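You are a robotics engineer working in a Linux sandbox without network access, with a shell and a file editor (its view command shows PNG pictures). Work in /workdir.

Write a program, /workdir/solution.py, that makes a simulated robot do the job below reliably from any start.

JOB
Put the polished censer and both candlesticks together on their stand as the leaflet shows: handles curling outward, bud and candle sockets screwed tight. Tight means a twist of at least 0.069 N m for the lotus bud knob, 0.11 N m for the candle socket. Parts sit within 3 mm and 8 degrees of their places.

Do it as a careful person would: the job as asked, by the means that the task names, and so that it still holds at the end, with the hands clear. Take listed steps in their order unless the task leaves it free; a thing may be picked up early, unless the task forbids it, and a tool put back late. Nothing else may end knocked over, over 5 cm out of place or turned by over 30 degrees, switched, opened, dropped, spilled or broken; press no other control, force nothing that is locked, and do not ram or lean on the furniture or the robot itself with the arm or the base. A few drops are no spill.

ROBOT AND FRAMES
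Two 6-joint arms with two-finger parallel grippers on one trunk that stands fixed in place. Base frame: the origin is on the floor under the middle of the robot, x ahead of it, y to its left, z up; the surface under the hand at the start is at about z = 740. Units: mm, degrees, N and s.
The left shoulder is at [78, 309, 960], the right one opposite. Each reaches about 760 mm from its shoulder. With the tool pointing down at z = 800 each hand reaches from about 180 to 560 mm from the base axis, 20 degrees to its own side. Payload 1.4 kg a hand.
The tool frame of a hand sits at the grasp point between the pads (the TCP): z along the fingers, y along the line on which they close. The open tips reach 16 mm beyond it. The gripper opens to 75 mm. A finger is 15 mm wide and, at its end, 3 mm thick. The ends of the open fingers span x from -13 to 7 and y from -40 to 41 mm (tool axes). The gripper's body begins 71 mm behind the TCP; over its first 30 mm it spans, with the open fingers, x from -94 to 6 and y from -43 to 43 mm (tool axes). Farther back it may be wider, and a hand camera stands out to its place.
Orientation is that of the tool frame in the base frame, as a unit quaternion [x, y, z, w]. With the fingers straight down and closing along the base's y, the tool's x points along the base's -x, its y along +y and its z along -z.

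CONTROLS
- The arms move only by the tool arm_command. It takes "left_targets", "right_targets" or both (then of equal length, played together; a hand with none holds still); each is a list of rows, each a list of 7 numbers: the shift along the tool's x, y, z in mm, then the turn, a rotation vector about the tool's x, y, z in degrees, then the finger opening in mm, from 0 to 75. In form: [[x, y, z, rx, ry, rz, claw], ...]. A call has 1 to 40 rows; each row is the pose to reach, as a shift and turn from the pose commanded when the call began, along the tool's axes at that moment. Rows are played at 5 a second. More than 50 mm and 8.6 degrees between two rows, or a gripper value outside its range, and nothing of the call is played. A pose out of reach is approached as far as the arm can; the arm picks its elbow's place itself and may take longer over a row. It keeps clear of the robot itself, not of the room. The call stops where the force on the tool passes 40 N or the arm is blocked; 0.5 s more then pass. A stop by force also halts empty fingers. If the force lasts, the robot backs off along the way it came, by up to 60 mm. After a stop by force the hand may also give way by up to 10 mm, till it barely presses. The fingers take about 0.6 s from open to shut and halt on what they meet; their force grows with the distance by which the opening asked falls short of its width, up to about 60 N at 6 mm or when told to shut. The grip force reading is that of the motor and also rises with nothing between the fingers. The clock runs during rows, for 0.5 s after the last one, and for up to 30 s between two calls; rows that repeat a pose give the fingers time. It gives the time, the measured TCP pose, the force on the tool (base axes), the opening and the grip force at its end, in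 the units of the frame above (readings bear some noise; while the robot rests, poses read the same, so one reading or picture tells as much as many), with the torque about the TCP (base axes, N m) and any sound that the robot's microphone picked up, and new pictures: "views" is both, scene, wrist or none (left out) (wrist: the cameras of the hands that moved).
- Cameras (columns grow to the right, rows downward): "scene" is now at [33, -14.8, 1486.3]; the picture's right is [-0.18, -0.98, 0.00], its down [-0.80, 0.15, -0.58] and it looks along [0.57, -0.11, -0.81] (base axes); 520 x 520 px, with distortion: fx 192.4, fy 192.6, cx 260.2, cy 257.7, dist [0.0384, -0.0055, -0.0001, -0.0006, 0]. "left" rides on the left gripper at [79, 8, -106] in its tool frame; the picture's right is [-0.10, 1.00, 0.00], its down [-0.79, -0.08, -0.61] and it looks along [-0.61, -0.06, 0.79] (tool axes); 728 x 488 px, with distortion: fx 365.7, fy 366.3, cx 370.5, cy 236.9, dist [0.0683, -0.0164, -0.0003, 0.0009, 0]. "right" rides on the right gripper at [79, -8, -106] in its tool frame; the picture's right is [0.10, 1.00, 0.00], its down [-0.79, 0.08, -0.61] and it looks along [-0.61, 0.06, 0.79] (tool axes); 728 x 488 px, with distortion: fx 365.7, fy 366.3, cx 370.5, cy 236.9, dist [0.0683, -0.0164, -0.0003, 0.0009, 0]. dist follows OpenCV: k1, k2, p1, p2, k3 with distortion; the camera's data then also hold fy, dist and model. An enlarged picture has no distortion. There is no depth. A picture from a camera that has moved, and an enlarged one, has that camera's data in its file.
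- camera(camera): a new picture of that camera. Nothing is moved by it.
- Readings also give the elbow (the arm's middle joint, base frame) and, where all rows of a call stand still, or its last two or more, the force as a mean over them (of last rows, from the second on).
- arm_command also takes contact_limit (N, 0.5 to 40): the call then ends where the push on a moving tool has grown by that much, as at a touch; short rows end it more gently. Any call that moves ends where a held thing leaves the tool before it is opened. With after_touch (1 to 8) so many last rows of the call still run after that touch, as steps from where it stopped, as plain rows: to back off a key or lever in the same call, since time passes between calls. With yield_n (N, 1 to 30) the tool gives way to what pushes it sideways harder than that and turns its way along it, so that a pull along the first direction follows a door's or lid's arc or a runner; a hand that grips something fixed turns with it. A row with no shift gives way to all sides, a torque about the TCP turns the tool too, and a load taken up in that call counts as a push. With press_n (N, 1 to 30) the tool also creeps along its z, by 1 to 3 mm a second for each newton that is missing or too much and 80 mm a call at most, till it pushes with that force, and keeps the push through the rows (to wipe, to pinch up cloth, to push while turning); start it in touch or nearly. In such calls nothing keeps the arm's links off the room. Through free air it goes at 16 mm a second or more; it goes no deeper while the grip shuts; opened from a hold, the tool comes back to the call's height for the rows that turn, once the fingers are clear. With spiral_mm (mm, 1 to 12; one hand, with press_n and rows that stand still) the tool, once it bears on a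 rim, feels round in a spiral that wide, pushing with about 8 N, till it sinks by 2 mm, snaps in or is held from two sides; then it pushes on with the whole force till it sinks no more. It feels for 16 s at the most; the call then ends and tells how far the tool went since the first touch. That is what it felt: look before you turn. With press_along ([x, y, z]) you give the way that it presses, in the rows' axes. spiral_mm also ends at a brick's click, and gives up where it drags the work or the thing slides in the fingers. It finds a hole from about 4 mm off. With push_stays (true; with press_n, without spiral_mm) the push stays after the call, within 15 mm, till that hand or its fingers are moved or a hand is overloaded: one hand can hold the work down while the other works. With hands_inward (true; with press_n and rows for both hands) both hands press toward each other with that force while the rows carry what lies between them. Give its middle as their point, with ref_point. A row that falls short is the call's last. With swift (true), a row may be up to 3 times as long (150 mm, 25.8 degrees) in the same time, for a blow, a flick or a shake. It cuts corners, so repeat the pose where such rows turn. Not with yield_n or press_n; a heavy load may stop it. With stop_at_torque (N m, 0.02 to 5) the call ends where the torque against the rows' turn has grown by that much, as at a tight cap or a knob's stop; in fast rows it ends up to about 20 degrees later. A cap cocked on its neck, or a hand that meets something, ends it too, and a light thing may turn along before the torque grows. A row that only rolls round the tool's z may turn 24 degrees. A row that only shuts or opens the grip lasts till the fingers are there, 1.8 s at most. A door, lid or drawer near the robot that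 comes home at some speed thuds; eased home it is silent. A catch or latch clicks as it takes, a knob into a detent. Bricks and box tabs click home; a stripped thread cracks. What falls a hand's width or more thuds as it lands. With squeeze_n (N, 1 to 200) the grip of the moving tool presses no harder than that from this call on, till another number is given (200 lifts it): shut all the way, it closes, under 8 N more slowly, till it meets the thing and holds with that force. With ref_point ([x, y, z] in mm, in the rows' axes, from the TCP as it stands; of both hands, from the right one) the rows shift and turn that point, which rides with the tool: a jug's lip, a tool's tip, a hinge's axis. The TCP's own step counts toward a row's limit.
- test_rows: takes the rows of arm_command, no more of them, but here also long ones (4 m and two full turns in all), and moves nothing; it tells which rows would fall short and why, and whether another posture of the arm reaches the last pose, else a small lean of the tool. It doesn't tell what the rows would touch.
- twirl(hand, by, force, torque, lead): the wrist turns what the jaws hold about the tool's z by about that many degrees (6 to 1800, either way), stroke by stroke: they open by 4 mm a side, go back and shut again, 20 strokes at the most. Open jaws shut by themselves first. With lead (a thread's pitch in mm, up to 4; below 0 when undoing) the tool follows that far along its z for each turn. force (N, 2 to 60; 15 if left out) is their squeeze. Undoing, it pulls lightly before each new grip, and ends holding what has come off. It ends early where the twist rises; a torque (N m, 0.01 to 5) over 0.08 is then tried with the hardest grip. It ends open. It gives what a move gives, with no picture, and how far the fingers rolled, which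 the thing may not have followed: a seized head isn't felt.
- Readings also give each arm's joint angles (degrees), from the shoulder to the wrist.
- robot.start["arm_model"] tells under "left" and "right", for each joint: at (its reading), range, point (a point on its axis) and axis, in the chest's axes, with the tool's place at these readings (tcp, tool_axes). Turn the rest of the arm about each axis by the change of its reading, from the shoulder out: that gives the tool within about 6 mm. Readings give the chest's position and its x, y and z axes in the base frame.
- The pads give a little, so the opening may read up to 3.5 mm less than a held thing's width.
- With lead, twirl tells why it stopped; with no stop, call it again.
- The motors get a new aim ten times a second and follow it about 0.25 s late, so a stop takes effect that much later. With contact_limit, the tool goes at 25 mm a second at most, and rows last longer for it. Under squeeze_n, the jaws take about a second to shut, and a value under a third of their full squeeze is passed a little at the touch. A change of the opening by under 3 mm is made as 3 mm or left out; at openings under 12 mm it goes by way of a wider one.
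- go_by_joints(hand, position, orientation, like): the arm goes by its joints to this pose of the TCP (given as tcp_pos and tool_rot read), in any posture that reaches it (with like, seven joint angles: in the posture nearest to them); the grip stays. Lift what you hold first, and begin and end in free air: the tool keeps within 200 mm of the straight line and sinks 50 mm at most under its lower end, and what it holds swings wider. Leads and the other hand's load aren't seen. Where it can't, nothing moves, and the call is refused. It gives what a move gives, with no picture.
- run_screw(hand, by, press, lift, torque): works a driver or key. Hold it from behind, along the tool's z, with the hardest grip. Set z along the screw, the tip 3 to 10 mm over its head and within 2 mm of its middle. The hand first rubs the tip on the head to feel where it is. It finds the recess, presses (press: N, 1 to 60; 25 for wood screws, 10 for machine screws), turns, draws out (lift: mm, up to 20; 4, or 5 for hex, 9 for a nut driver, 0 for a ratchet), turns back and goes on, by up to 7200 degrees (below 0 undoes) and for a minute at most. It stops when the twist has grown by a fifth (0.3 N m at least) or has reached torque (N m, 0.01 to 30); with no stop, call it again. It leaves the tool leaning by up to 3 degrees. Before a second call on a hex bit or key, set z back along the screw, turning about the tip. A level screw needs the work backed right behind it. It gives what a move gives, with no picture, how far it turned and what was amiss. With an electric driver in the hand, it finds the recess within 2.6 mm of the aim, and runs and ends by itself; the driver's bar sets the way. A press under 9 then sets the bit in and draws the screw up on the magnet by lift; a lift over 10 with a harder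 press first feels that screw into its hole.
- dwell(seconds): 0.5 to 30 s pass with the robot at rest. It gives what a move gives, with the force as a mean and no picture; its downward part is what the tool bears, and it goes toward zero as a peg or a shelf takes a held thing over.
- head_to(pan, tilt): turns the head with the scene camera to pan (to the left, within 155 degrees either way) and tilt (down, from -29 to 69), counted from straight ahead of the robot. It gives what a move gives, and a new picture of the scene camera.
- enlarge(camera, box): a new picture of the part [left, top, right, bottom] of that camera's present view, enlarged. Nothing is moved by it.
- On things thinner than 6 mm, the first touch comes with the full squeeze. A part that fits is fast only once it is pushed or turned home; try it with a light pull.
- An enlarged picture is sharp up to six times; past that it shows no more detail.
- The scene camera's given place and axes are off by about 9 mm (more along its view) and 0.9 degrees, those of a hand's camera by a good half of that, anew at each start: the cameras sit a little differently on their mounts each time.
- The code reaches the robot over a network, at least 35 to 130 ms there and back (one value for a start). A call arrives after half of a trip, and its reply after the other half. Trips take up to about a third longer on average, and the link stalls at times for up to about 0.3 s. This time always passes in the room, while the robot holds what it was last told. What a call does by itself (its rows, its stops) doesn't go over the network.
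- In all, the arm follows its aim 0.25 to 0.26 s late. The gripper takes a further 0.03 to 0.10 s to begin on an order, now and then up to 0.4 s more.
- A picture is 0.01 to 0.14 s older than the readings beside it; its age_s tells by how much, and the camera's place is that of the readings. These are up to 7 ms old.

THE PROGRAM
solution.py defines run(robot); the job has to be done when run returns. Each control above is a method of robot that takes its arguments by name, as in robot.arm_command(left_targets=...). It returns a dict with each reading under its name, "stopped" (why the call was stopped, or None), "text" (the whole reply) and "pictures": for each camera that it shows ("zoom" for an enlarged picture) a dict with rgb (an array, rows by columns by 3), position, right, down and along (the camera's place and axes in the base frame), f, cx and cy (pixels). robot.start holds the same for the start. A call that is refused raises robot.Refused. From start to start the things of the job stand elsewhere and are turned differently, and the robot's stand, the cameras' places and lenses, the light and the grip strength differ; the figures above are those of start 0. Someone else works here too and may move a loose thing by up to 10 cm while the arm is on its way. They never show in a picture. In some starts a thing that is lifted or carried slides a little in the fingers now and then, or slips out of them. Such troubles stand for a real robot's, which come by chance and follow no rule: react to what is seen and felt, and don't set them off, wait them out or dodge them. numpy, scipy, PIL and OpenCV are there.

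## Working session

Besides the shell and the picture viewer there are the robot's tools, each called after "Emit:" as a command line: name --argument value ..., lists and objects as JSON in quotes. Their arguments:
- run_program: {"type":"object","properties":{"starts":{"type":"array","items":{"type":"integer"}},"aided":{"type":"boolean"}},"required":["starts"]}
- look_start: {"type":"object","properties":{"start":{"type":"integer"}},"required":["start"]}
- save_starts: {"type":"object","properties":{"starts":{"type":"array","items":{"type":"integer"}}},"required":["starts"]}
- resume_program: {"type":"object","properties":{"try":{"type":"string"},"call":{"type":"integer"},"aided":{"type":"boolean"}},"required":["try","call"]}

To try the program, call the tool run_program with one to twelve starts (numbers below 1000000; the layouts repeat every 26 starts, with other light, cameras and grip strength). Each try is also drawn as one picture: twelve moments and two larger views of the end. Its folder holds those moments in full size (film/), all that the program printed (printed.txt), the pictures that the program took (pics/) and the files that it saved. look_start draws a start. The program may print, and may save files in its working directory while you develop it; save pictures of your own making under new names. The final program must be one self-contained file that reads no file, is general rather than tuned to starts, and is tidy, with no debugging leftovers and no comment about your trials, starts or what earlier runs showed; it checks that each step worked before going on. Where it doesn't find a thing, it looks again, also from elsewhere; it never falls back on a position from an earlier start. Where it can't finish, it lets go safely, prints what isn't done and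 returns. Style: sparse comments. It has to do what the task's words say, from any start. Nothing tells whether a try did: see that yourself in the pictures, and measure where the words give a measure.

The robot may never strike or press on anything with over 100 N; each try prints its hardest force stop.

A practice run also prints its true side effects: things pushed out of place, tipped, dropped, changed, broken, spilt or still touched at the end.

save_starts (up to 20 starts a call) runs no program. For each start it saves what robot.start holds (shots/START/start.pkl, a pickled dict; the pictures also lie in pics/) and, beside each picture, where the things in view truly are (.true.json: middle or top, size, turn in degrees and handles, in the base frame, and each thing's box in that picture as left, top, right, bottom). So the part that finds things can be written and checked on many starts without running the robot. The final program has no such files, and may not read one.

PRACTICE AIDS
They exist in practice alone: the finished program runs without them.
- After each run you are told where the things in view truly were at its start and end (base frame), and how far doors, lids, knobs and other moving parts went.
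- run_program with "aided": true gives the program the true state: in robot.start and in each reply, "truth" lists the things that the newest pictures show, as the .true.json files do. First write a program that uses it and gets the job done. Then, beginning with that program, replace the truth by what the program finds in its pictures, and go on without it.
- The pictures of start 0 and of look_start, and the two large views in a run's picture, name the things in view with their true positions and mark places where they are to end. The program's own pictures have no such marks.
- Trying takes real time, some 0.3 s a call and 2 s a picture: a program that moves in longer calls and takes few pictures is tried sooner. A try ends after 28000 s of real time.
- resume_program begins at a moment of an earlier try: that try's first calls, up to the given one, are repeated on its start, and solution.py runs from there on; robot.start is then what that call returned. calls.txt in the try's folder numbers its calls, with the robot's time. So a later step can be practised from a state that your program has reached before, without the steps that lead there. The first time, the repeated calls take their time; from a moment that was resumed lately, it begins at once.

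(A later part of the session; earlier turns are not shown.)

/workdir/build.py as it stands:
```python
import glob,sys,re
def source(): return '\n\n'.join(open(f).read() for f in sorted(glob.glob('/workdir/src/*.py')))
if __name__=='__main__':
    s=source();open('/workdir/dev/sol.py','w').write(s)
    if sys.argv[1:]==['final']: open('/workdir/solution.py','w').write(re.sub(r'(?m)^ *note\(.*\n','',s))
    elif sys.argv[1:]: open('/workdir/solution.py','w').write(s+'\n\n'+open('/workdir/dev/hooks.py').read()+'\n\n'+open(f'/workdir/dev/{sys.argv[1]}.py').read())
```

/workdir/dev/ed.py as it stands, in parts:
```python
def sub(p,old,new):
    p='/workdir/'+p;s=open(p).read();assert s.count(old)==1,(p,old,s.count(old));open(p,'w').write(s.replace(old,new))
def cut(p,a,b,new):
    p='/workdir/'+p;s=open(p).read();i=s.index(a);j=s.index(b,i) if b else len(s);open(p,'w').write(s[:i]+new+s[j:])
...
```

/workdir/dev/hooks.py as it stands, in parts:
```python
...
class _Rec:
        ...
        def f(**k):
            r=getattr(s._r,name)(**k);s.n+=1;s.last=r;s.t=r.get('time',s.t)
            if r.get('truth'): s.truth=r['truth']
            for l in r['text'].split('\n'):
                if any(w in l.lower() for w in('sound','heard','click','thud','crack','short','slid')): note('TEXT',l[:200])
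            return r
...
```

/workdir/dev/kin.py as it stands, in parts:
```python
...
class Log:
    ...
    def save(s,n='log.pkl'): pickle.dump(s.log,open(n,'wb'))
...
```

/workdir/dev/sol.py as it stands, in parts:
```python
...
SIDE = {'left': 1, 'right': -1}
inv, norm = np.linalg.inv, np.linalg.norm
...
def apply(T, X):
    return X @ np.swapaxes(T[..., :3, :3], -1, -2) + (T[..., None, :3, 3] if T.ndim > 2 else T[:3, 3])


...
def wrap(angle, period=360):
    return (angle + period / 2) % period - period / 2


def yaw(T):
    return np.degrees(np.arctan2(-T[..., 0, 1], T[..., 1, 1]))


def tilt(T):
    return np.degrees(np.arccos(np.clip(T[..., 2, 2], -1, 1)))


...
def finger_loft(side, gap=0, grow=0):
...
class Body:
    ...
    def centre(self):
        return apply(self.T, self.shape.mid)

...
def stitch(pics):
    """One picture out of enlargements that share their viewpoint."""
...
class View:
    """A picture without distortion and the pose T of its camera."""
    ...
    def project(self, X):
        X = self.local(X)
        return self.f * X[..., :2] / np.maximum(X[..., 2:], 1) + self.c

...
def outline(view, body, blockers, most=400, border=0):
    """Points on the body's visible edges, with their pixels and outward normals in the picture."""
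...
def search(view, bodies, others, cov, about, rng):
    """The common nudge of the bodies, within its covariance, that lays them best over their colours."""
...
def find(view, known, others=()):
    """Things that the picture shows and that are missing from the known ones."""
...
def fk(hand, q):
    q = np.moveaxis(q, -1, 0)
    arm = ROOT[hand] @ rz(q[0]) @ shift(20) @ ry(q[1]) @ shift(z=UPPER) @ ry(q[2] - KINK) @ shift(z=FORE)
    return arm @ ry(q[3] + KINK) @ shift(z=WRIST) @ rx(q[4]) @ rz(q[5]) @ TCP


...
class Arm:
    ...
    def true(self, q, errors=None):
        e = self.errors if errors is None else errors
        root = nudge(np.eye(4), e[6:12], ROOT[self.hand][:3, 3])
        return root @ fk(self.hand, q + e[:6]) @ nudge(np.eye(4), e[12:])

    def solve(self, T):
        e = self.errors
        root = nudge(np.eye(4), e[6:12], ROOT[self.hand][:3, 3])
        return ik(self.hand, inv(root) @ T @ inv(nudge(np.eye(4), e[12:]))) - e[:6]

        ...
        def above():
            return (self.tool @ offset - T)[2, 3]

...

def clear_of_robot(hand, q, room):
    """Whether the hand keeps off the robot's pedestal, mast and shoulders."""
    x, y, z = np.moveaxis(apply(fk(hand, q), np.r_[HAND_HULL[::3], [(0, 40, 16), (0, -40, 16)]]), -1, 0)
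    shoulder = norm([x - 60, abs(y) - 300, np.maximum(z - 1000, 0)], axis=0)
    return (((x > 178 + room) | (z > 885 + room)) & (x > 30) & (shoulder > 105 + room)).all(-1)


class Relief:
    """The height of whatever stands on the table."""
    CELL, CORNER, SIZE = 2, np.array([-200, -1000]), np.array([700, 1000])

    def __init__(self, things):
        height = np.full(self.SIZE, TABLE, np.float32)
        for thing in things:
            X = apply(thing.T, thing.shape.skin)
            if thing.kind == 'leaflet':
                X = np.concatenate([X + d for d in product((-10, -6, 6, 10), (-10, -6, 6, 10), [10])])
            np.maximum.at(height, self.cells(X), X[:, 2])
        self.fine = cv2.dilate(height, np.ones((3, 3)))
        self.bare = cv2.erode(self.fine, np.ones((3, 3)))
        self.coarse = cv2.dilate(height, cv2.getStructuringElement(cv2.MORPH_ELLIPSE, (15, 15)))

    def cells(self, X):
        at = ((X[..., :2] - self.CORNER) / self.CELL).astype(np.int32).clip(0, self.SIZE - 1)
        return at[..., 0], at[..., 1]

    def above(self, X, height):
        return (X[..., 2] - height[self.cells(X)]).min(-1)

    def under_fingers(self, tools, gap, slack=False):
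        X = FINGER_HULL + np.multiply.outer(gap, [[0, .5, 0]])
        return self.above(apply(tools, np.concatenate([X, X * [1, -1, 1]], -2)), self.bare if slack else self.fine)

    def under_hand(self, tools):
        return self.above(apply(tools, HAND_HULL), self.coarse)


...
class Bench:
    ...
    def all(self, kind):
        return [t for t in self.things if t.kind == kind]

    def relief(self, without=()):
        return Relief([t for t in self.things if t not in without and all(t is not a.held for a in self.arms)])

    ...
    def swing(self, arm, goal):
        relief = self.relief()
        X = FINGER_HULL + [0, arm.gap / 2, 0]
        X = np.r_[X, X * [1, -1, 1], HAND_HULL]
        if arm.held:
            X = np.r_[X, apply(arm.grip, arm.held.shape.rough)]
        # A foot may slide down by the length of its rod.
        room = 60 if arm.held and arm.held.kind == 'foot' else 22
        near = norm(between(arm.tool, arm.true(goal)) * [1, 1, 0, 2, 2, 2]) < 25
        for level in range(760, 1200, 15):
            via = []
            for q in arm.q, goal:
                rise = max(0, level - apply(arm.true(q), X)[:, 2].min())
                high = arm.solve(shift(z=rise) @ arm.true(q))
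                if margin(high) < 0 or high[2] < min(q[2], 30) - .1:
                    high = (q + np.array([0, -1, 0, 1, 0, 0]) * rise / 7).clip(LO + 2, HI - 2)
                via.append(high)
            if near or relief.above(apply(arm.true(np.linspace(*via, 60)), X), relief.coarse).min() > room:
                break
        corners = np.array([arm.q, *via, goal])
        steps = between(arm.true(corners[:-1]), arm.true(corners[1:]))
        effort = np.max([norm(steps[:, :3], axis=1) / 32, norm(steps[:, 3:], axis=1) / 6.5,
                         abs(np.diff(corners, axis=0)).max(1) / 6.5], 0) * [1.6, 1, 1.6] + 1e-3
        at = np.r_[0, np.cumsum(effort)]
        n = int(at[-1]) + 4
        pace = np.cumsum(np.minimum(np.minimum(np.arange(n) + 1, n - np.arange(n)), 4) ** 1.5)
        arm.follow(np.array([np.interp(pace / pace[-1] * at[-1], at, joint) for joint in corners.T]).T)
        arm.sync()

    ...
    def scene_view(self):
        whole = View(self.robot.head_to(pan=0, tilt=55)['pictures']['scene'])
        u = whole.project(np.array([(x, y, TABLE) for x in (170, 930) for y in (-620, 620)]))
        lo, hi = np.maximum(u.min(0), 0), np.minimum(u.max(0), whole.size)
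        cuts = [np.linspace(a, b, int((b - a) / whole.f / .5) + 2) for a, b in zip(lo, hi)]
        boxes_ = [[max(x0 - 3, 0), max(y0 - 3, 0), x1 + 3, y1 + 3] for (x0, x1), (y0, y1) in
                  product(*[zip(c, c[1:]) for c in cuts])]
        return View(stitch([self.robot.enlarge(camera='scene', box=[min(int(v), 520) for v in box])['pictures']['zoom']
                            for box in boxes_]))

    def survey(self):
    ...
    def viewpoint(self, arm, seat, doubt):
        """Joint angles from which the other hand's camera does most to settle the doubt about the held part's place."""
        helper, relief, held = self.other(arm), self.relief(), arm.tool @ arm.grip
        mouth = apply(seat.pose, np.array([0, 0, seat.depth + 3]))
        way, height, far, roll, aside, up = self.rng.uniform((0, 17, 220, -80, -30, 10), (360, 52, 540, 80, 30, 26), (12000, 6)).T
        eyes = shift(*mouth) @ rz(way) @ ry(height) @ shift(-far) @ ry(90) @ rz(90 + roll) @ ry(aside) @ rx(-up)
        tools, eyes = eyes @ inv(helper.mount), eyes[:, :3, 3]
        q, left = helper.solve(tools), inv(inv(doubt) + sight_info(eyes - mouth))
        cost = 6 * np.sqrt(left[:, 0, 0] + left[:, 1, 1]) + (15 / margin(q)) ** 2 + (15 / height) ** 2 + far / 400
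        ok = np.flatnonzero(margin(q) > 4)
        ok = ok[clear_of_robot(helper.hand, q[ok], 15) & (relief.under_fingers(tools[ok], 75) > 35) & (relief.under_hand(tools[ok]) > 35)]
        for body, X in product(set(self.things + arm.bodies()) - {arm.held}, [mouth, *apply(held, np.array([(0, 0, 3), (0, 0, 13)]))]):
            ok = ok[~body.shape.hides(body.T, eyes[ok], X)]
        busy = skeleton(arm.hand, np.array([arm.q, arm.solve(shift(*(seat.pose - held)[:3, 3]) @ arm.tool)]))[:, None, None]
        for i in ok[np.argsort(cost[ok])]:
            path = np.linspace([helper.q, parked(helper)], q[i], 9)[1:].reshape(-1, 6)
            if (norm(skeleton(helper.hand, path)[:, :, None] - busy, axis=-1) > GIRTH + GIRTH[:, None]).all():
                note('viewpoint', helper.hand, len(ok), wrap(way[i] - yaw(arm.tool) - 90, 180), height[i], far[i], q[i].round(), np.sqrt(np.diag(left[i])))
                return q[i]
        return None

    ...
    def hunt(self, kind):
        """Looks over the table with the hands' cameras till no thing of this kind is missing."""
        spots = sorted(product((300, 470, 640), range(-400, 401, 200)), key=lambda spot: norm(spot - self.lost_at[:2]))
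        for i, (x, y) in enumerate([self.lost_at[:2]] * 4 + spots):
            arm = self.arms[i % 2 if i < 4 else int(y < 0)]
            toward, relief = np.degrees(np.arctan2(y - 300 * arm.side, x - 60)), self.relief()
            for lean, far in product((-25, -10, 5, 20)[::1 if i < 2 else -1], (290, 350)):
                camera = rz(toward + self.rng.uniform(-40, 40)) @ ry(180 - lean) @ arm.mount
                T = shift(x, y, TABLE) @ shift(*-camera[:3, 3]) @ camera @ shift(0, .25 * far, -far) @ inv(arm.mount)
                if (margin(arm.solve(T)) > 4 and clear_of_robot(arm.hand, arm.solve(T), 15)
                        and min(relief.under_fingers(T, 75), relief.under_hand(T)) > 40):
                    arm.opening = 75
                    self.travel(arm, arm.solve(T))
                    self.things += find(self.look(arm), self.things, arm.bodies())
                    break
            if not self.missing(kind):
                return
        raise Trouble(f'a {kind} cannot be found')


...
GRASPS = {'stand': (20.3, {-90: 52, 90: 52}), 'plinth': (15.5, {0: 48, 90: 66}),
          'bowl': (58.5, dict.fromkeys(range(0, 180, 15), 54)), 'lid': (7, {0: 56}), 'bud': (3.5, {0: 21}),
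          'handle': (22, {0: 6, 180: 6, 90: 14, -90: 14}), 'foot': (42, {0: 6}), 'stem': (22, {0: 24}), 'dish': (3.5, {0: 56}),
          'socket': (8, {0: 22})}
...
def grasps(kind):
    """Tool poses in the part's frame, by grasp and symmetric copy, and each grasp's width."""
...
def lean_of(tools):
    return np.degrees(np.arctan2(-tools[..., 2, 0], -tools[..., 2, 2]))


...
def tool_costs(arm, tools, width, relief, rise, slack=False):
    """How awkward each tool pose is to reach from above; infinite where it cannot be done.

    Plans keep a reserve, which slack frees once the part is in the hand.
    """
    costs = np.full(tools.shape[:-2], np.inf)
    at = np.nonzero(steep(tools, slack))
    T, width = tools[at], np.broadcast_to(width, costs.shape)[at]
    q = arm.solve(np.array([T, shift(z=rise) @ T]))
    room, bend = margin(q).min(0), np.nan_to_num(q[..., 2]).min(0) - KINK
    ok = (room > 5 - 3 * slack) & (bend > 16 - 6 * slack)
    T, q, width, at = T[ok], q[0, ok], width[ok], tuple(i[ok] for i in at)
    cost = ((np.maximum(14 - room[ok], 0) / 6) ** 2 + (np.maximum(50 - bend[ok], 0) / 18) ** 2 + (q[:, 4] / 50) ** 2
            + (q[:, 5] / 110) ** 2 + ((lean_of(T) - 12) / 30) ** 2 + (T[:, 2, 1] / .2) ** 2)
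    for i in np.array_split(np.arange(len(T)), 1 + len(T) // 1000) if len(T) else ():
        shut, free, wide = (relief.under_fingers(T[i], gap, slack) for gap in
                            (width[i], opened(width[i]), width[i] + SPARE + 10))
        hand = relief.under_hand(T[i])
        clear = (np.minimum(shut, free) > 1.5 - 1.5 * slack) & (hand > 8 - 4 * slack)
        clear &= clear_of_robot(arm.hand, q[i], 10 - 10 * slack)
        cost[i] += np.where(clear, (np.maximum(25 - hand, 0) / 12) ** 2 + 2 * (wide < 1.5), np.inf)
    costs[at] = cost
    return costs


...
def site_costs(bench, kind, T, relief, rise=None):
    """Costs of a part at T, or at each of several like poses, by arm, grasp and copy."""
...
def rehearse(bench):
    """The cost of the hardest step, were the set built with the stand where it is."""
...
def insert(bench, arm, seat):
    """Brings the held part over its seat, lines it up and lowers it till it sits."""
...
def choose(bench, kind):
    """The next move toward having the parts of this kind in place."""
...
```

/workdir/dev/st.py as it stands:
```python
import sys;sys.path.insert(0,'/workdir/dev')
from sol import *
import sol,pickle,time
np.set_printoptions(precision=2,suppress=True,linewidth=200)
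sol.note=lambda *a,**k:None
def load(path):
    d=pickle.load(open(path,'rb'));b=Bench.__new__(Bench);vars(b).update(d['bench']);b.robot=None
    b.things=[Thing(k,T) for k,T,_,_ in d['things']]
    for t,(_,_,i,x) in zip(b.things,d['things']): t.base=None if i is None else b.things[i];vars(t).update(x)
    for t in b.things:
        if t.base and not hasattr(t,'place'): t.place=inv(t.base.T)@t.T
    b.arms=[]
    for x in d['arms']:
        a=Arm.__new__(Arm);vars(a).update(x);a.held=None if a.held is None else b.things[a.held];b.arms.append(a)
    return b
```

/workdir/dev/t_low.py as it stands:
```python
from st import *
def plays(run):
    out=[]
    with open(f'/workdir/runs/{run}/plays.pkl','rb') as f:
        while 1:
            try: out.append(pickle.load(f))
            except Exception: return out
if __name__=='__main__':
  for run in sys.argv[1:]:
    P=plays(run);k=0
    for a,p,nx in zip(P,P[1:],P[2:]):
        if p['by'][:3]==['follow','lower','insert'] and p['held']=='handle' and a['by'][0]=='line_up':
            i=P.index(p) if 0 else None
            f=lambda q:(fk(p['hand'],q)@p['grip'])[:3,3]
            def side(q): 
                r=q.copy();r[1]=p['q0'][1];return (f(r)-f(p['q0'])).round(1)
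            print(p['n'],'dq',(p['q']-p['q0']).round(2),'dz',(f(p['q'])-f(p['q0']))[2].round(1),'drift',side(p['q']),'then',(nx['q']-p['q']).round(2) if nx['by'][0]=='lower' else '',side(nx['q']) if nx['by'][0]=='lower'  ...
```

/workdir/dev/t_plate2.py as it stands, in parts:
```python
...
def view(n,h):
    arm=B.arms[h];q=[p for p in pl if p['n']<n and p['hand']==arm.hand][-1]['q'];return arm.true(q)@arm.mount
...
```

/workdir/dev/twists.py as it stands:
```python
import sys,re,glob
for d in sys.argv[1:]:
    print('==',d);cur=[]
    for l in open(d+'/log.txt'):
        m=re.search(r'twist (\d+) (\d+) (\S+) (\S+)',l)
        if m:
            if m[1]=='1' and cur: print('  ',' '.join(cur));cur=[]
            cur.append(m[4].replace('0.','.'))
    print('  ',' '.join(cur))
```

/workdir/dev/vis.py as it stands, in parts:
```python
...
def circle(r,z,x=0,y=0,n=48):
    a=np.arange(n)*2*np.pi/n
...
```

```bash
cd /workdir/dev; cat > t_plate3.py <<'EOF'
from t_low import *
from scipy.optimize import least_squares,minimize
rows=pickle.load(open('/tmp/probe_rows.pkl','rb'))
rows=[r for r in rows if abs(r[1][1,3])<400]
T=np.array([r[1] for r in rows]);side=np.array([SIDE[r[0]] for r in rows]);gap=np.array([r[3] for r in rows])
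def dist(p,X):
    dx=X[...,0]-p[0];dz=np.maximum(X[...,2]-p[1],p[2]-X[...,2])
    return np.where((dx<0)&(dz<0),np.maximum(dx,dz),np.hypot(dx.clip(0),dz.clip(0))).min(-1)
def box(*sp,n=6): 
    X=np.stack(np.meshgrid(*[np.linspace(a,b,n) for a,b in sp]),-1).reshape(-1,3);return X[((X == X.min(0)) | (X == X.max(0))).any(1)]
fin=finger_loft(1,75).reshape(-1,3);L=finger_loft(1,75);fin=np.concatenate([np.linspace(a,b,6).reshape(-1,3) for a,b in zip(L,L[1:])])
fin=np.r_[fin,fin*(1,-1,1)]
def parts(p):
    cam=box((-12,12),(-12,12),(-12,12),n=3)@np.array([[-.0995, .995, 0], [-.79, -.079, -.608], [-.605, -.0605, .794]])+(79,8,-106)
    cam=cam*np.c_[np.ones(len(T)),side,np.ones(len(T))][:,None]
    return np.array([dist(p,apply(T,fin))-p[3],dist(p,apply(T,box((-94,6),(-43,43),(-101,-71))))-p[4],dist(p,apply(T,box((-74,-14),(-30,30),(-210,-101))))-p[5],dist(p,apply(T,cam))-p[6]])
s=least_squares(lambda p:np.r_[parts(p).min(0),(p[0]-163)*.5],[163,845,785,8,8,8,8],loss='soft_l1',f_scale=1.5);print(s.x,np.percentile(s.fun,[0,1,5,25,50,75,95,99,100]))
D=parts(s.x);r=D.min(0);print(np.bincount(D.argmin(0)))
for i in np.r_[np.argsort(-r)[:12],np.argsort(r)[:12]]: print('   ',rows[i][0][0],T[i,:3,3].round(),'yaw',round(float(wrap(yaw(T[i])))),'lean',round(float(lean_of(T[i]))),rows[i][3],D[:,i].round(1),rows[i][2].round())
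for g in (0,30,75): print(g,np.percentile(r[(gap==g)&(D.argmin(0)==0)],[5,50,95]))
EOF
OPENBLAS_NUM_THREADS=1 python t_plate3.py
```

```text
[200.95 892.72 756.18 -35.52 -43.97 -44.61 -30.75] [-33.59 -12.89  -7.9   -3.14   0.1    2.71   8.05  29.71  49.6 ]
[411  13   4 135]
    r [ 261. -360.  894.] yaw -36 lean 19 75.0 [ 49.6  89.1 127.1  78.6] [-36. -23. 145.  37. -21.   8.]
    l [265. 328. 869.] yaw 1 lean 28 30.0 [ 73.1  88.5 122.9  48.3] [ 10. -29. 153.  28.   4.   8.]
    r [ 212. -312.  858.] yaw -1 lean -3 30.0 [38.6 60.6 99.5 80.1] [ 15.  -1. 140.  52.  22.  19.]
    l [222. 320. 875.] yaw -10 lean 11 30.0 [ 38.4  95.2 129.7  85.3] [  6. -23. 146.  47.   3.  16.]
    r [ 225. -317.  875.] yaw -21 lean 3 75.0 [ 36.2  96.6 131.   97.5] [ -9. -13. 140.  50.   1.  12.]
    l [175. 294. 899.] yaw 88 lean -18 75.0 [ 33.4  84.2 119.7 144.8] [ 31. -12. 141.  71.   9. -57.]
    r [ 199. -267.  900.] yaw -48 lean 39 75.0 [ 27.5 102.4 139.   55.6] [ 44. -33. 148.  66.  39.  92.]
    r [ 157. -278.  898.] yaw 76 lean -25 0.0 [ 24.2  73.  109.4 150.8] [ 48.  -8. 141.  70.  12. -26.]
    l [147. 274. 896.] yaw 14 lean -29 30.0 [ 21.4  85.  116.7 150.4] [  2.  -0. 137.  71.   7. -11.]
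    l [156. 343. 889.] yaw -80 lean 16 75.0 [ 19.1  89.2 126.   79.5] [ 21. -13. 140.  77.  12. 100.]
    l [182. 366. 898.] yaw -39 lean 3 75.0 [ 14.7 105.2 139.4 115.9] [  4. -42. 151.  57.  -9.  44.]
    r [ 198. -146.  896.] yaw 59 lean 45 30.0 [ 14.3  79.3 117.5  37. ] [ 61. -52. 163.  23.  12. -10.]
    l [214. 393. 775.] yaw -31 lean 20 75.0 [ -7.   11.8  31.6 -33.6] [ 40.   6. 152.  23.  22.  69.]
    r [ 219. -397.  812.] yaw 35 lean 37 0.0 [ -0.   20.8  46.1 -32.8] [-53.   6. 144.  42. -38. -88.]
    r [ 233. -383.  749.] yaw 42 lean 30 75.0 [ -8.    5.7  19.8 -29. ] [-41.  10. 160.   6. -30. -82.]
    r [ 240. -392.  790.] yaw 50 lean 41 75.0 [ -9.1   9.4  27.5 -23.4] [ -50.    9.  149.   32.  -40. -103.]
    l [204. 168. 758.] yaw 36 lean -1 75.0 [ -5.6  17.6  42.4 -13.7] [-31.  13. 151.  16.   1. -66.]
    r [ 206. -351.  762.] yaw 0 lean 1 30.0 [ 31.2  41.2  61.6 -13. ] [-10.   8. 156.  14.   6. -11.]
    l [184. 191. 757.] yaw 16 lean -3 75.0 [ -3.8  12.7  37.3 -12.8] [-29.  13. 153.  16.   2. -45.]
    l [183. -31. 779.] yaw -18 lean 2 0.0 [ -1.3  15.   41.4 -12.4] [-58.  27. 126.   9.  17. -43.]
    r [ 249. -386.  777.] yaw -117 lean -23 75.0 [-12.2   8.4  30.8  95.4] [-50.  29. 132.  40. -16.  67.]
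    l [181.  59. 752.] yaw -15 lean -8 75.0 [ -2.7  13.5  39.4 -12.1] [-59.  38. 114.  41.  -2. -45.]
    r [ 222. -170.  779.] yaw -47 lean 12 30.0 [ -6.4  17.3  39.2 -12. ] [ 37.   5. 150.  23.  12.  84.]
    l [191. 353. 760.] yaw -35 lean -5 0.0 [ -0.7  22.9  54.  -11.7] [ 16.  20. 145.  31.   6.  53.]
0 [-5.65  0.11  7.46]
30 [-5.42  0.19  8.39]
75 [-6.23 -0.15 10.66]
```

```bash
cd /workdir/dev; cat > t_plate4.py <<'EOF'
from t_low import *
from scipy.optimize import least_squares,minimize
rows=pickle.load(open('/tmp/probe_rows.pkl','rb'))
rows=[r for r in rows if abs(r[1][1,3])<370 and (r[1][2,3]<835 or abs(abs(r[1][1,3])-300)>170)]
T=np.array([r[1] for r in rows]);side=np.array([SIDE[r[0]] for r in rows]);gap=np.array([r[3] for r in rows]);print(len(rows))
def dist(p,X):
    dx=X[...,0]-p[0];dz=np.maximum(X[...,2]-p[1],p[2]-X[...,2])
    return np.where((dx<0)&(dz<0),np.maximum(dx,dz),np.hypot(dx.clip(0),dz.clip(0)))
S0=np.array([(0,38,5,10),(-10,40,-30,15),(-10,35,-80,20),(-80,35,-80,20),(-44,0,-130,45),(-44,0,-190,45),(-40,40,-50,15),(79,8,-106,18.)])
def parts(p):
    S=p[3:].reshape(-1,4);o=[]
    for k,(x,y,z,r) in enumerate(S):
        if k==len(S)-1: o.append(dist(p,np.einsum('nij,nj->ni',T,np.c_[np.full(len(T),x),y*side,np.full(len(T),z),np.ones(len(T))]))-r)
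        else: o.append(dist(p,apply(T,np.array([(x,y,z),(x,-y,z)]))).min(-1)-r)
    return np.array(o)
p0=np.r_[163,850,790,S0.ravel()];w=np.r_[1,.05,.05,np.full(S0.size,.02)]
p=p0
for soft in (4,2,1,.3):
    s=least_squares(lambda p:np.r_[-soft*np.log(np.exp(-parts(p)/soft).sum(0)+1e-300),(p-p0)*w],p,loss='soft_l1',f_scale=1.5);p=s.x
print(p[:3],'\n',p[3:].reshape(-1,4).round(1),np.percentile(parts(p).min(0),[0,1,5,25,50,75,95,99,100]))
D=parts(s.x);r=D.min(0);print(np.bincount(D.argmin(0)))
for i in np.r_[np.argsort(-r)[:8],np.argsort(r)[:8]]: print('   ',rows[i][0][0],T[i,:3,3].round(),'yaw',round(float(wrap(yaw(T[i])))),'lean',round(float(lean_of(T[i]))),rows[i][3],D[:,i].round(0),rows[i][2].round())
for g in (0,30,75): print(g,np.percentile(r[(gap==g)&(D.argmin(0)<2)],[5,50,95]))
EOF
OPENBLAS_NUM_THREADS=1 python t_plate4.py
```

```text
480
[153.53 854.84 794.98] 
 [[  -0.1   35.5   11.2   18.8]
 [ -10.4   36.5  -23.8   31.3]
 [   1.3   57.   -56.2   17.7]
 [ -87.5   54.6  -61.    20. ]
 [ -57.3   -8.6 -134.2   30.3]
 [ -41.2    0.  -198.4   34.3]
 [ -51.5   31.7  -57.    42.4]
 [  85.     8.1 -122.8   26.8]] [-12.33  -5.32  -2.31  -0.8    0.04   0.74   2.12   3.26  10.43]
[ 28  58 151 106   9   1  19 108]
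    l [229. 334. 818.] yaw -18 lean 26 30.0 [ 51.  31.  16.  99.  95. 127.  49.  10.] [ 14. -29. 165.  19.  11.  31.]
    r [ 179. -261.  755.] yaw -6 lean -12 75.0 [33. 14. 11. 97. 76. 97. 41.  7.] [  0.  19. 152.  20. -12.   4.]
    l [297. -31. 748.] yaw -163 lean -30 0.0 [127.  85.  88.  16.   6.  13.  26. 146.] [-73.  58.  86.  51. -30.  90.]
    r [ 209. -147.  815.] yaw -45 lean 5 75.0 [ 12.   5.   6.  64. 102. 146.  30.  49.] [ 39.   3. 141.  39.   5.  84.]
    l [205. 121. 810.] yaw 46 lean 10 75.0 [  7.   4.  10.  70. 104. 143.  32.  33.] [-47.  17. 127.  51.  -9. -93.]
    l [276. 259. 756.] yaw -28 lean 20 0.0 [ 97.  80.  68. 144. 122. 121. 101.   3.] [  2.  15. 151.   5.  23.  25.]
    l [209. -32. 853.] yaw -123 lean -8 30.0 [  7.   3.  47.  36.  95. 157.  10. 148.] [-72.  43.  77.  73.   1.  52.]
    r [ 224. -261.  771.] yaw 112 lean 27 0.0 [ 25.  10.  18.   4.  77. 128.   3. 111.] [   5.   13.  146.   38.  -23. -109.]
    l [280. 368. 767.] yaw -23 lean 28 30.0 [101.  82.  67. 142. 108. 103.  97. -12.] [ 33.  15. 146.  14.  32.  50.]
    l [274. 364. 758.] yaw 138 lean -19 0.0 [ 91.  53.  51.  -9.  13.  54.   7. 125.] [ 43.  18. 156.   5.  19. -95.]
    l [317. 111. 751.] yaw 3 lean 40 75.0 [158. 124. 106. 169.  96.  68. 122.  -7.] [-47.  23. 146. -17. -30. -43.]
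    r [ 206. -309.  788.] yaw -97 lean 24 75.0 [ -2.  -6.  -1.  22.  85. 135.   1.  58.] [  3.  11. 146.  45.  20. 100.]
    r [ 252. -115.  848.] yaw 146 lean -12 0.0 [ 64.  32.  42.  -1.  76. 138.  -6. 156.] [ 64.  -3. 145.  26.  14. -82.]
    r [ 204. -258.  756.] yaw -93 lean 2 30.0 [ 20.  -5.   2.   1.  68. 118.  -0.  68.] [  0.  22. 145.  36.   1.  93.]
    r [205.  87. 777.] yaw 104 lean 41 0.0 [  2.  -5.   2.  25.  80. 121.   2.  77.] [ 58.  36. 113.   8. -39. -31.]
    r [ 277. -251.  768.] yaw -26 lean 14 0.0 [ 98.  80.  68. 143. 122. 130. 100.  -4.] [ 13.   9. 150.  10.   8.  38.]
0 [-2.38  0.18  2.08]
30 [-2.13  0.37  1.56]
75 [-3.53 -0.42  3.22]
```

```bash
cd /workdir/dev; cat > t_plate5.py <<'EOF'
from t_low import *
import re
BALLS=np.array([(x,s*y,z,r) for s in (1,-1) for x,y,z,r in [(0,35,11,14),(-10,36,-24,26),(1,57,-56,13),(-87,55,-61,15),(-51,32,-57,37),(-44,0,-134,35),(-44,0,-198,35),(85,8,-123,22),(79,8,-106,21)]])
def gaps(T,lo=940,hi=1000,x0=70):
    x,y,z=np.moveaxis(apply(T,BALLS[:,:3]),-1,0)
    plate=np.hypot(np.maximum(x-160,0),np.maximum(abs(z-825)-35,0))-BALLS[:,3]
    sh=norm([x-x0,abs(y)-300,z-z.clip(lo,hi)],axis=0)-BALLS[:,3]
    return plate.min(-1),sh.min(-1),(x-BALLS[:,3]).min(-1)
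ok=[];bad=[]
for hand,qs,T,gap,t in pickle.load(open('/workdir/runs/051_start22/probe.pkl','rb')):
    m=re.search(r'fall short: row ([\d, ]+) \(row (\d+): ([^;]*);( short by ([\d.]+))?',t)
    k=int(m[2])-3 if m else len(T)
    if k>1:
        ok+=[(hand,q) for q in qs[:k-1]]
        if m: bad.append((hand,qs[k]))
for hand,qs,t in pickle.load(open('/workdir/runs/028_start9/tests.pkl','rb')):
    m=re.search(r'fall short: row ([\d, ]+) \(row (\d+): ([^;]*);( short by ([\d.]+))?',t)
    first=int(m[2])-1 if m else 99
    ok+=[(hand,q) for q in qs[3:first]]
    if m and 'body' in m[3] and first>3: bad.append((hand,qs[first]))
To,Tb=(np.array([fk(h,q) for h,q in L]) for L in(ok,bad));print(len(To),len(Tb))
po,so,xo=gaps(To);pb,sb,xb=gaps(Tb)
print('plate ok',np.percentile(po,[0,.1,1,5]),'bad',np.percentile(pb,[25,50,75,90]))
for lo,hi,x0 in((940,1000,70),(900,1000,60),(940,1000,60),(960,1100,70),(960,960,80),(860,1000,60)):
    so=gaps(To,lo,hi,x0)[1];sb=gaps(Tb,lo,hi,x0)[1]
    print(lo,hi,x0,'ok',np.percentile(so,[0,.1,1,3]).round(),'bad',np.sort(sb[pb>2]).round()[::2])
pb,sb,xb=gaps(Tb)
for i in np.flatnonzero((pb>2)&(sb>60)): print(bad[i][0][0],bad[i][1].round(),Tb[i,:3,3].round(),pb[i].round(),sb[i].round(),xb[i].round())
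EOF
OPENBLAS_NUM_THREADS=1 python t_plate5.py
```

```text
14486 683
plate ok [-35.   -26.   -15.97  -1.57] bad [-9.87 -7.78 -5.67 -3.58]
940 1000 70 ok [20. 40. 62. 79.] bad [ 10.  11.  14.  18.  19.  27.  33.  34.  38.  40.  41.  42.  44.  46.  47.  49.  63. 178. 226.]
900 1000 60 ok [21. 44. 67. 84.] bad [  2.  12.  18.  23.  28.  33.  35.  39.  42.  48.  48.  50.  52.  54.  55.  58.  61. 180. 227.]
940 1000 60 ok [21. 48. 70. 87.] bad [  2.  12.  18.  23.  28.  33.  35.  42.  44.  48.  48.  51.  53.  54.  55.  58.  61. 180. 227.]
960 1100 70 ok [-16.  37.  64.  82.] bad [-13.  -5.   4.  12.  15.  18.  27.  32.  40.  42.  44.  45.  46.  46.  50.  51.  63. 177. 226.]
960 960 80 ok [28. 44. 62. 78.] bad [ 21.  24.  28.  34.  35.  36.  38.  39.  40.  41.  42.  43.  45.  48.  54.  65.  68. 183. 229.]
860 1000 60 ok [21. 43. 67. 84.] bad [  2.  12.  18.  23.  28.  33.  35.  39.  42.  47.  48.  50.  52.  54.  55.  58.  61. 180. 227.]
r [-128.  -29.  145.   72.  -36.   77.] [ 100. -465.  958.] 75.0 63.0 -72.0
l [  9. -12. 159.  -6. -11. -13.] [323. 364. 836.] 10.0 116.0 168.0
l [-84.  -1. 111.  67. -22. -83.] [110.  30. 951.] 67.0 201.0 -38.0
l [ -96.   12.  100.   79.  -37. -108.] [ 96.   1. 950.] 68.0 226.0 -69.0
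l [-87.  17.  90.  70. -13. -78.] [ 74. -52. 951.] 66.0 178.0 -59.0
```

```bash
cd /workdir; cat dev/ed.py; cat > /tmp/e1.py <<'EOF'
import sys;sys.path.insert(0,'/workdir/dev')
from ed import *
cut(W,"def clear_of_robot(","class Relief:",'''# Balls that cover the hand with its fingers open: x, y, z, radius.
HAND_BALLS = np.array([(x, side * y, z, r) for side in (1, -1) for x, y, z, r in (
    (0, 35, 11, 14), (-10, 36, -24, 26), (1, 57, -56, 13), (-87, 55, -61, 15), (-51, 32, -57, 37), (-44, 0, -134, 35),
    (-44, 0, -198, 35), (85, 8, -123, 22), (79, 8, -106, 21))])
# The robot's base plate overhangs the table.
PLATE = np.array([(x, y, 857) for x, y in ((163, 480), (163, -480), (60, -480), (60, 480))])


def clear_of_robot(arm, q, room):
    """Whether the hand keeps off the base plate, the shoulders and the mast, truly and as the robot reckons."""
    x, y, z = np.moveaxis(apply(np.array([fk(arm.hand, q), arm.true(q)]), HAND_BALLS[:, :3]), -1, 0)
    plate = np.hypot(np.maximum(x - 160, 0), np.maximum(z - 860, 0))
    shoulder = norm([x - 60, abs(y) - 300, np.maximum(z - 1000, 0)], axis=0) - 62
    return (np.min([plate, shoulder, x - 10], 0) > HAND_BALLS[:, 3] + room).all((0, -1))


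''')
sub(W,"clear_of_robot(helper.hand, q[ok], 15)","clear_of_robot(helper, q[ok], 15)")
sub(W,"clear_of_robot(arm.hand, arm.solve(T), 15)","clear_of_robot(arm, arm.solve(T), 15)")
sub(P,"T, q, width, at = T[ok], q[0, ok], width[ok], tuple(i[ok] for i in at)","T, (q, raised), width, at = T[ok], q[:, ok], width[ok], tuple(i[ok] for i in at)")
sub(P,"        clear &= clear_of_robot(arm.hand, q[i], 10 - 10 * slack)\n","        i = i[clear]\n        clear[clear] = clear_of_robot(arm, np.array([q[i], raised[i]]), 8 - 7 * slack).all(0)\n") if 0 else None
sub(P,"        clear &= clear_of_robot(arm.hand, q[i], 10 - 10 * slack)\n","        clear &= clear_of_robot(arm, np.array([q[i], raised[i]]), 8 - 7 * slack).all(0)\n")
sub(W,'''        return View(stitch([self.robot.enlarge(camera='scene', box=[min(int(v), 520) for v in box])['pictures']['zoom']
                            for box in boxes_]))
''','''        view = View(stitch([self.robot.enlarge(camera='scene', box=[min(int(v), 520) for v in box])['pictures']['zoom']
                            for box in boxes_]))
        view.valid &= cv2.fillConvexPoly(np.ones(view.valid.shape, np.uint8), view.project(PLATE).astype(np.int32), 0) > 0
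        return view
''')
EOF
python /tmp/e1.py; python build.py; cat > dev/t_22.py <<'EOF'
from st import *
import json,glob
from PIL import Image
def pic(f):
    d=json.load(open(f[:-4]+'.json'));d['rgb']=np.array(Image.open(f).convert('RGB'));return d
class R:
    def __init__(s,files): s.files=list(files)
    def head_to(s,**k): return dict(pictures=dict(scene=pic(s.files.pop(0))))
    def enlarge(s,**k): return dict(pictures=dict(zoom=pic(s.files.pop(0))))
B=load('/workdir/runs/049_start22/state_1.pkl')
B.robot=R(sorted(glob.glob('/workdir/runs/049_start22/pics/*.png'))[3:12])
v=B.scene_view();th=find(v,[])
for t in th: print(t.kind,t.centre.round(),round(float(tilt(t.T))),round(t.rating,2))
im=v.rgb.copy();im[~v.valid]//=3;im[~v.valid,0]+=60
for b in th:
    for p in outline(v,b,th,1500).u[::2]: cv2.circle(im,tuple(int(x) for x in p),1,(255,0,255),-1)
Image.fromarray(im[500:,700:1600]).save('/workdir/v/a.png')
for t in B.things:
    if t.kind in GRASPS:
        for sb in (0,2):
            B.setbacks=sb;c=site_costs(B,t.kind,t.T,B.relief([t]));a,g,k=np.unravel_index(c.argmin(),c.shape);T=t.T@grasps(t.kind)[0][g,k]
            print(t.kind,t.centre.round(),sb,round(c.min(),1),'lr'[a],np.isfinite(c).sum(),'yaw',round(float(yaw(T))),'lean',round(float(lean_of(T))),end='  |  ')
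        print()
B.setbacks=0
t0=time.time();print(rehearse(B),time.time()-t0);r=choose(B,'plinth');print(r[0].kind,r[0].centre,r[1].cost,r[1].arm.hand,time.time()-t0)
EOF
cd dev; OPENBLAS_NUM_THREADS=1 python t_22.py
```

```text
def sub(p,old,new):
    p='/workdir/'+p;s=open(p).read();assert s.count(old)==1,(p,old,s.count(old));open(p,'w').write(s.replace(old,new))
def cut(p,a,b,new):
    p='/workdir/'+p;s=open(p).read();i=s.index(a);j=s.index(b,i) if b else len(s);open(p,'w').write(s[:i]+new+s[j:])
A,S,V,D,W,P,J,H=['src/'+f+'.py' for f in 'a_base b_shapes c_vision d_arm e_world f_plan g_job h_run'.split()];K='dev/hooks.py'
leaflet [ 712. -134.  873.] 0 0.85
block [418. 177. 751.] 0 1.03
stand [ 322. -101.  752.] 0 1.07
handle [418. 207. 778.] 0 1.0
handle [434. 155. 778.] 0 0.95
foot [536.  53. 794.] 0 0.91
bowl [ 428. -391.  774.] 0 1.09
stem [ 408. -194.  767.] 0 1.03
socket [420. -99. 752.] 87 1.09
bud [411.  61. 756.] 0 1.08
dish [384. 336. 746.] 0 1.14
foot [ 344. -537.  794.] 0 0.95
dish [ 313. -352.  746.] 0 1.16
stem [262. 175. 767.] 0 1.08
plinth [ 216. -261.  751.] 0 1.02
lid [ 204. -132.  758.] 0 0.91
socket [207.  44. 752.] 87 0.88
stand [ 325. -102.  753.] 0 0.1 r 22 yaw 1 lean 10  |  stand [ 325. -102.  753.] 2 0.1 r 27 yaw 1 lean 10  |  
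handle [422. 216. 778.] 0 0.1 l 12 yaw 19 lean 10  |  handle [422. 216. 778.] 2 0.4 l 13 yaw 19 lean -5  |  
handle [438. 163. 778.] 0 0.2 l 22 yaw 19 lean 10  |  handle [438. 163. 778.] 2 0.4 l 25 yaw 19 lean 15  |  
foot [543.  56. 794.] 0 0.4 l 106 yaw -30 lean 30  |  foot [543.  56. 794.] 2 0.5 l 125 yaw -45 lean 30  |  
bowl [ 433. -403.  774.] 0 0.0 r 273 yaw -21 lean 10  |  bowl [ 433. -403.  774.] 2 0.1 r 286 yaw -6 lean 10  |  
stem [ 412. -199.  768.] 0 0.0 r 269 yaw 15 lean 10  |  stem [ 412. -199.  768.] 2 0.0 r 282 yaw 30 lean 10  |  
socket [ 425. -101.  752.] 0 0.2 r 36 yaw -13 lean 8  |  socket [ 425. -101.  752.] 2 0.3 r 39 yaw -13 lean 8  |  
bud [415.  65. 756.] 0 0.0 l 296 yaw -30 lean 10  |  bud [415.  65. 756.] 2 0.2 l 315 yaw 0 lean 15  |  
dish [386. 349. 746.] 0 0.0 l 215 yaw -2 lean 10  |  dish [386. 349. 746.] 2 0.1 l 223 yaw 13 lean 10  |  
foot [ 347. -554.  794.] 0 0.0 r 237 yaw -46 lean 10  |  foot [ 347. -554.  794.] 2 0.2 r 263 yaw -31 lean 10  |  
dish [ 315. -362.  746.] 0 0.0 r 143 yaw -16 lean 10  |  dish [ 315. -362.  746.] 2 0.0 r 161 yaw -16 lean 10  |  
stem [261. 183. 768.] 0 0.1 l 201 yaw -45 lean 5  |  stem [261. 183. 768.] 2 0.1 l 245 yaw -60 lean 5  |  
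socket [204.  46. 752.] 0 1.4 l 1 yaw -2 lean -20  |  socket [204.  46. 752.] 2 1.9 l 6 yaw -2 lean -20  |  
plinth [ 214. -269.  751.] 0 1.1 r 3 yaw 7 lean -20  |  plinth [ 214. -269.  751.] 2 1.5 r 4 yaw 7 lean -20  |  
lid [ 202. -135.  758.] 0 1.8 l 4 yaw 15 lean -20  |  lid [ 202. -135.  758.] 2 1.9 l 17 yaw 15 lean -20  |  
0.2133139635671703 0.7457196712493896
lid [ 202.28 -135.22  758.3 ] 9.246388871621882 left 8.353704929351807
```

View /workdir/v/a.png

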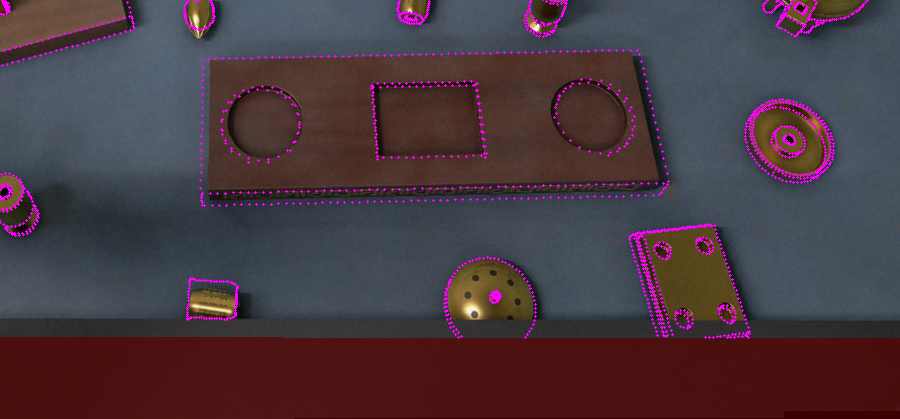

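```bash
cd /workdir; cat > /tmp/e2.py <<'EOF'
import sys;sys.path.insert(0,'/workdir/dev')
from ed import *
sub(W,"((163, 480), (163, -480), (60, -480), (60, 480))","((166, 480), (166, -480), (60, -480), (60, 480))")
sub(W,'''            if near or relief.above(apply(arm.true(np.linspace(*via, 60)), X), relief.coarse).min() > room:
                break
''','''            path = np.linspace(*via, 60)
            if near or (relief.above(apply(arm.true(path), X), relief.coarse).min() > room
                        and (level > 880 or clear_of_robot(arm, path, 0).all())):
                break
''')
EOF
python /tmp/e2.py; python build.py x1
```

```text
(no output)
```

Emit:
run_program --starts '[22]' --aided true

```text
start 22: the program ran to its end; ended at 1914 s after 1157 calls; force stops 0; side effects: none; picture: runs/052_start22/film.png
truly, at the start (base frame, mm): altar stand middle [317.0, -106.0, 752.0], turned -89.0 degrees; censer plinth middle [208.0, -273.0, 751.0], turned -173.0 degrees; censer bowl middle [426.0, -406.0, 774.0], turned 144.0 degrees; censer lid middle [196.0, -139.0, 758.0], turned 173.0 degrees; censer handle middle [413.0, 212.0, 779.0], turned 17.0 degrees; candlestick foot middle [534.0, 52.0, 794.0], turned -31.0 degrees; candlestick stem middle [254.0, 178.0, 767.0], turned -113.0 degrees; wax dish middle [378.0, 344.0, 746.0], turned -135.0 degrees; censer handle middle [429.0, 158.0, 779.0], turned 17.0 degrees; candlestick foot middle [340.0, -556.0, 794.0], turned 51.0 degrees; candlestick stem middle [405.0, -202.0, 767.0], turned -106.0 degrees; wax dish middle [308.0, -365.0, 746.0], turned -177.0 degrees; lotus bud knob middle [401.0, 61.0, 750.0], turned 2.0 degrees; candle socket middle [192.0, 42.0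, 751.0], turned 81.0 degrees; candle socket middle [417.0, -105.0, 751.0], turned 168.0 degrees; handle block middle [412.0, 182.0, 751.0], turned -73.0 degrees
truly, at the end (base frame, mm): altar stand middle [317.0, -106.0, 752.0], turned -89.0 degrees; censer plinth middle [317.0, -106.0, 769.0], turned -90.0 degrees; censer bowl middle [317.0, -106.0, 807.0], turned -91.0 degrees; censer lid middle [318.0, -105.0, 854.0], turned -124.0 degrees; censer handle middle [316.0, -159.0, 843.0], turned -91.0 degrees; candlestick foot middle [315.0, 10.0, 812.0], turned 130.0 degrees; candlestick stem middle [315.0, 11.0, 819.0], turned 57.0 degrees; wax dish middle [315.0, 10.0, 853.0], turned -12.0 degrees; censer handle middle [318.0, -52.0, 843.0], turned 90.0 degrees; candlestick foot middle [321.0, -221.0, 812.0], turned -117.0 degrees; candlestick stem middle [321.0, -222.0, 819.0], turned 3.0 degrees; wax dish middle [321.0, -222.0, 853.0], turned -15.0 degrees; lotus bud knob middle [318.0, -105.0, 879.0], turned 149.0 degrees; candle socket middle [315.0, 10.0, 872.0], turned 129.0 degrees; candle socket middle [321.0, -221.0, 872.0], turned -63.0 degrees
the bud is not where it was
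the socket is not where it was
the socket is not where it was
The set is assembled.
```

```bash
cd /workdir; grep -E "bring|TROUBLE|TEXT|DONE|survey gone|shove" runs/052_start22/log.txt | cut -c1-200; python dev/twists.py runs/052_start22
```

```text
[15 11s c7] survey gone [] new ['leaf', 'bloc', 'stan', 'hand', 'hand', 'foot', 'bowl', 'stem', 'sock', 'bud', 'dish', 'foot', 'dish', 'stem', 'plin', 'lid', 'sock'] missing []
[43 62s c19] bring lid left 9.25 [ 201.76 -134.05  758.3 ] True
[66 108s c25] bring socket left 18.78 [203.75  47.32 751.7 ] True
[88 145s c28] bring plinth right 4.94 [ 212.43 -268.09  751.  ] False
[206 295s c35] DONE plinth 0.75 0.81 [([317.0, -106.0, 769.0], -89.0, 0)]
[206 295s c36] bring bowl right 0.32 [ 432.32 -401.22  774.4 ] False
[261 373s c40] DONE bowl 0.59 0.51 [([317.0, -106.0, 807.0], -88.0, 0)]
[261 373s c41] bring lid right 0.08 [327.91 152.4  758.3 ] False
[293 416s c45] DONE lid 0.60 0.37 [([317.0, -106.0, 854.0], 85.0, 0)]
[293 416s c46] bring bud right 0.13 [412.33  65.2  755.8 ] False
[298 424s c47] TROUBLE the bud is not where it was [([401.0, 61.0, 750.0], 2.0, 90)]
[311 436s c48] survey gone [] new [] missing []
[311 436s c53] bring bud left 17.91 [407.56  66.   750.7 ] True
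[333 476s c58] bring bud left 11.94 [355.67 419.17 750.7 ] True
[353 510s c60] bring bud left 0.84 [327.64 389.29 755.8 ] False
[468 753s c63] DONE bud 0.46 0.55 [([318.0, -105.0, 879.0], 149.0, 0)]
[468 753s c64] bring handle left 2.10 [421.13 219.87 778.4 ] False
[509 811s c67] DONE handle 0.59 0.72 [([316.0, -159.0, 843.0], -91.0, 0), ([429.0, 158.0, 779.0], 17.0, 0)]
[509 811s c68] bring handle right 9.13 [439.21 164.36 778.4 ] True
[567 897s c71] DONE handle 0.61 0.91 [([316.0, -159.0, 843.0], -91.0, 0), ([416.0, 165.0, 779.0], 108.0, 0)]
[567 897s c71] bring handle left 0.55 [424.64 171.94 778.4 ] False
[616 968s c76] DONE handle 0.57 0.01 [([316.0, -159.0, 843.0], -91.0, 0), ([318.0, -52.0, 843.0], 90.0, 0)]
[616 968s c76] bring foot right 0.09 [ 346.09 -552.91  794.25] False
[649 1021s c79] DONE foot 0.77 0.58 [([534.0, 52.0, 794.0], -31.0, 0), ([321.0, -220.0, 812.0], 112.0, 0)]
[649 1021s c79] bring foot left 1.09 [542.65  55.76 794.25] False
[681 1070s c82] DONE foot 0.61 0.71 [([315.0, 8.0, 812.0], -44.0, 0), ([321.0, -220.0, 812.0], 112.0, 0)]
[681 1070s c83] bring stem right 0.11 [ 412.24 -199.29  767.5 ] False
[715 1125s c88] DONE stem 0.65 0.41 [([254.0, 178.0, 767.0], -113.0, 0), ([320.0, -220.0, 819.0], -127.0, 0)]
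[715 1125s c88] bring stem left 0.13 [260.98 185.73 767.5 ] False
[752 1185s c93] DONE stem 0.57 0.29 [([314.0, 9.0, 819.0], -113.0, 0), ([320.0, -220.0, 819.0], -127.0, 0)]
[752 1185s c93] bring dish right 0.04 [ 315.7  -359.43  746.5 ] False
[781 1228s c97] DONE dish 0.75 0.51 [([378.0, 344.0, 746.0], -135.0, 0), ([319.0, -221.0, 853.0], -146.0, 0)]
[781 1228s c97] bring dish left 0.02 [386.58 351.14 746.5 ] False
[819 1281s c101] DONE dish 0.74 0.38 [([314.0, 9.0, 853.0], -177.0, 0), ([319.0, -221.0, 853.0], -146.0, 0)]
[819 1281s c108] bring socket left 11.52 [447.18 327.17 751.7 ] True
[822 1295s c109] TROUBLE the socket is not where it was [([439.0, 321.0, 751.0], -89.0, 90), ([417.0, -105.0, 751.0], 168.0, 87)]
[835 1304s c110] survey gone [] new [] missing []
[835 1304s c118] bring socket right 14.01 [ 424.87 -100.42  751.7 ] True
[857 1347s c119] bring socket right 0.62 [533.98 -92.37 755.  ] False
[955 1556s c124] DONE socket 0.69 0.26 [([439.0, 321.0, 751.0], -89.0, 90), ([321.0, -221.0, 872.0], -63.0, 0)]
[955 1556s c129] bring socket left 16.49 [448.77 326.02 751.7 ] True
[979 1598s c135] bring socket left 10.91 [325.77 213.32 751.7 ] True
[988 1614s c135] TROUBLE the socket is not where it was [([331.0, 202.0, 751.0], -23.0, 88), ([321.0, -221.0, 872.0], -63.0, 0)]
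[1001 1625s c137] survey gone [] new [] missing []
[1001 1625s c141] bring socket left 13.29 [338.2  207.25 751.7 ] True
[1022 1662s c142] bring socket left 0.58 [293.14 268.94 755.  ] False
[1146 1903s c148] DONE socket 0.54 0.21 [([315.0, 10.0, 872.0], 129.0, 0), ([321.0, -221.0, 872.0], -63.0, 0)]
[1157 1912s c150] survey gone [] new [] missing []
== runs/052_start22
   .01 .03 .04 .01 .04 .05 .05 .03 .06 .05 .06 .03 .03 .19 .19
   .09 .08 .10 .06 .07 .09 .05 .09 .27 .25 .22 .25 .29
   .08 .04 .02 .05 .02 .06 .03 .02 .24 .22 .19 .23 .24
```

Emit:
look_start --start 7

```text
time: 0.0
left_tcp_pos: [286.0, 424.8, 959.1]
left_tool_rot: [-0.004, 1.0, 0.003, -0.006]
left_force: [0.9, 0.7, -0.4]
left_torque: [0.04, 0.02, 0.0]
left_finger_gap: 75.0
left_grasp_force: 0.1
left_joint angles: [-24.5, 6.2, 0.0, 102.9, 71.4, 90.6, -24.0]
left_elbow: [104.1, 320.1, 1222.1]
right_tcp_pos: [314.7, -237.2, 961.1]
right_tool_rot: [-0.003, 1.0, 0.005, 0.0]
right_force: [-0.3, -0.1, 0.1]
right_torque: [0.03, 0.0, -0.01]
right_finger_gap: 75.0
right_grasp_force: 0.1
right_joint angles: [11.6, 7.3, 0.0, 101.2, 71.5, 89.4, 11.3]
right_elbow: [112.1, -289.1, 1222.1]
chest position: [0.1, -0.1, 960.0]
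chest axes: [[1.0, 0.0, 0.0], [0.0, 1.0, 0.0], [0.0, 0.0, 1.0]]
head pan, tilt: [-18.1, 62.9]
pictures: runs/053_start7/pics/000_scene.png, runs/053_start7/pics/000_right.png, runs/053_start7/pics/000_left.png
```

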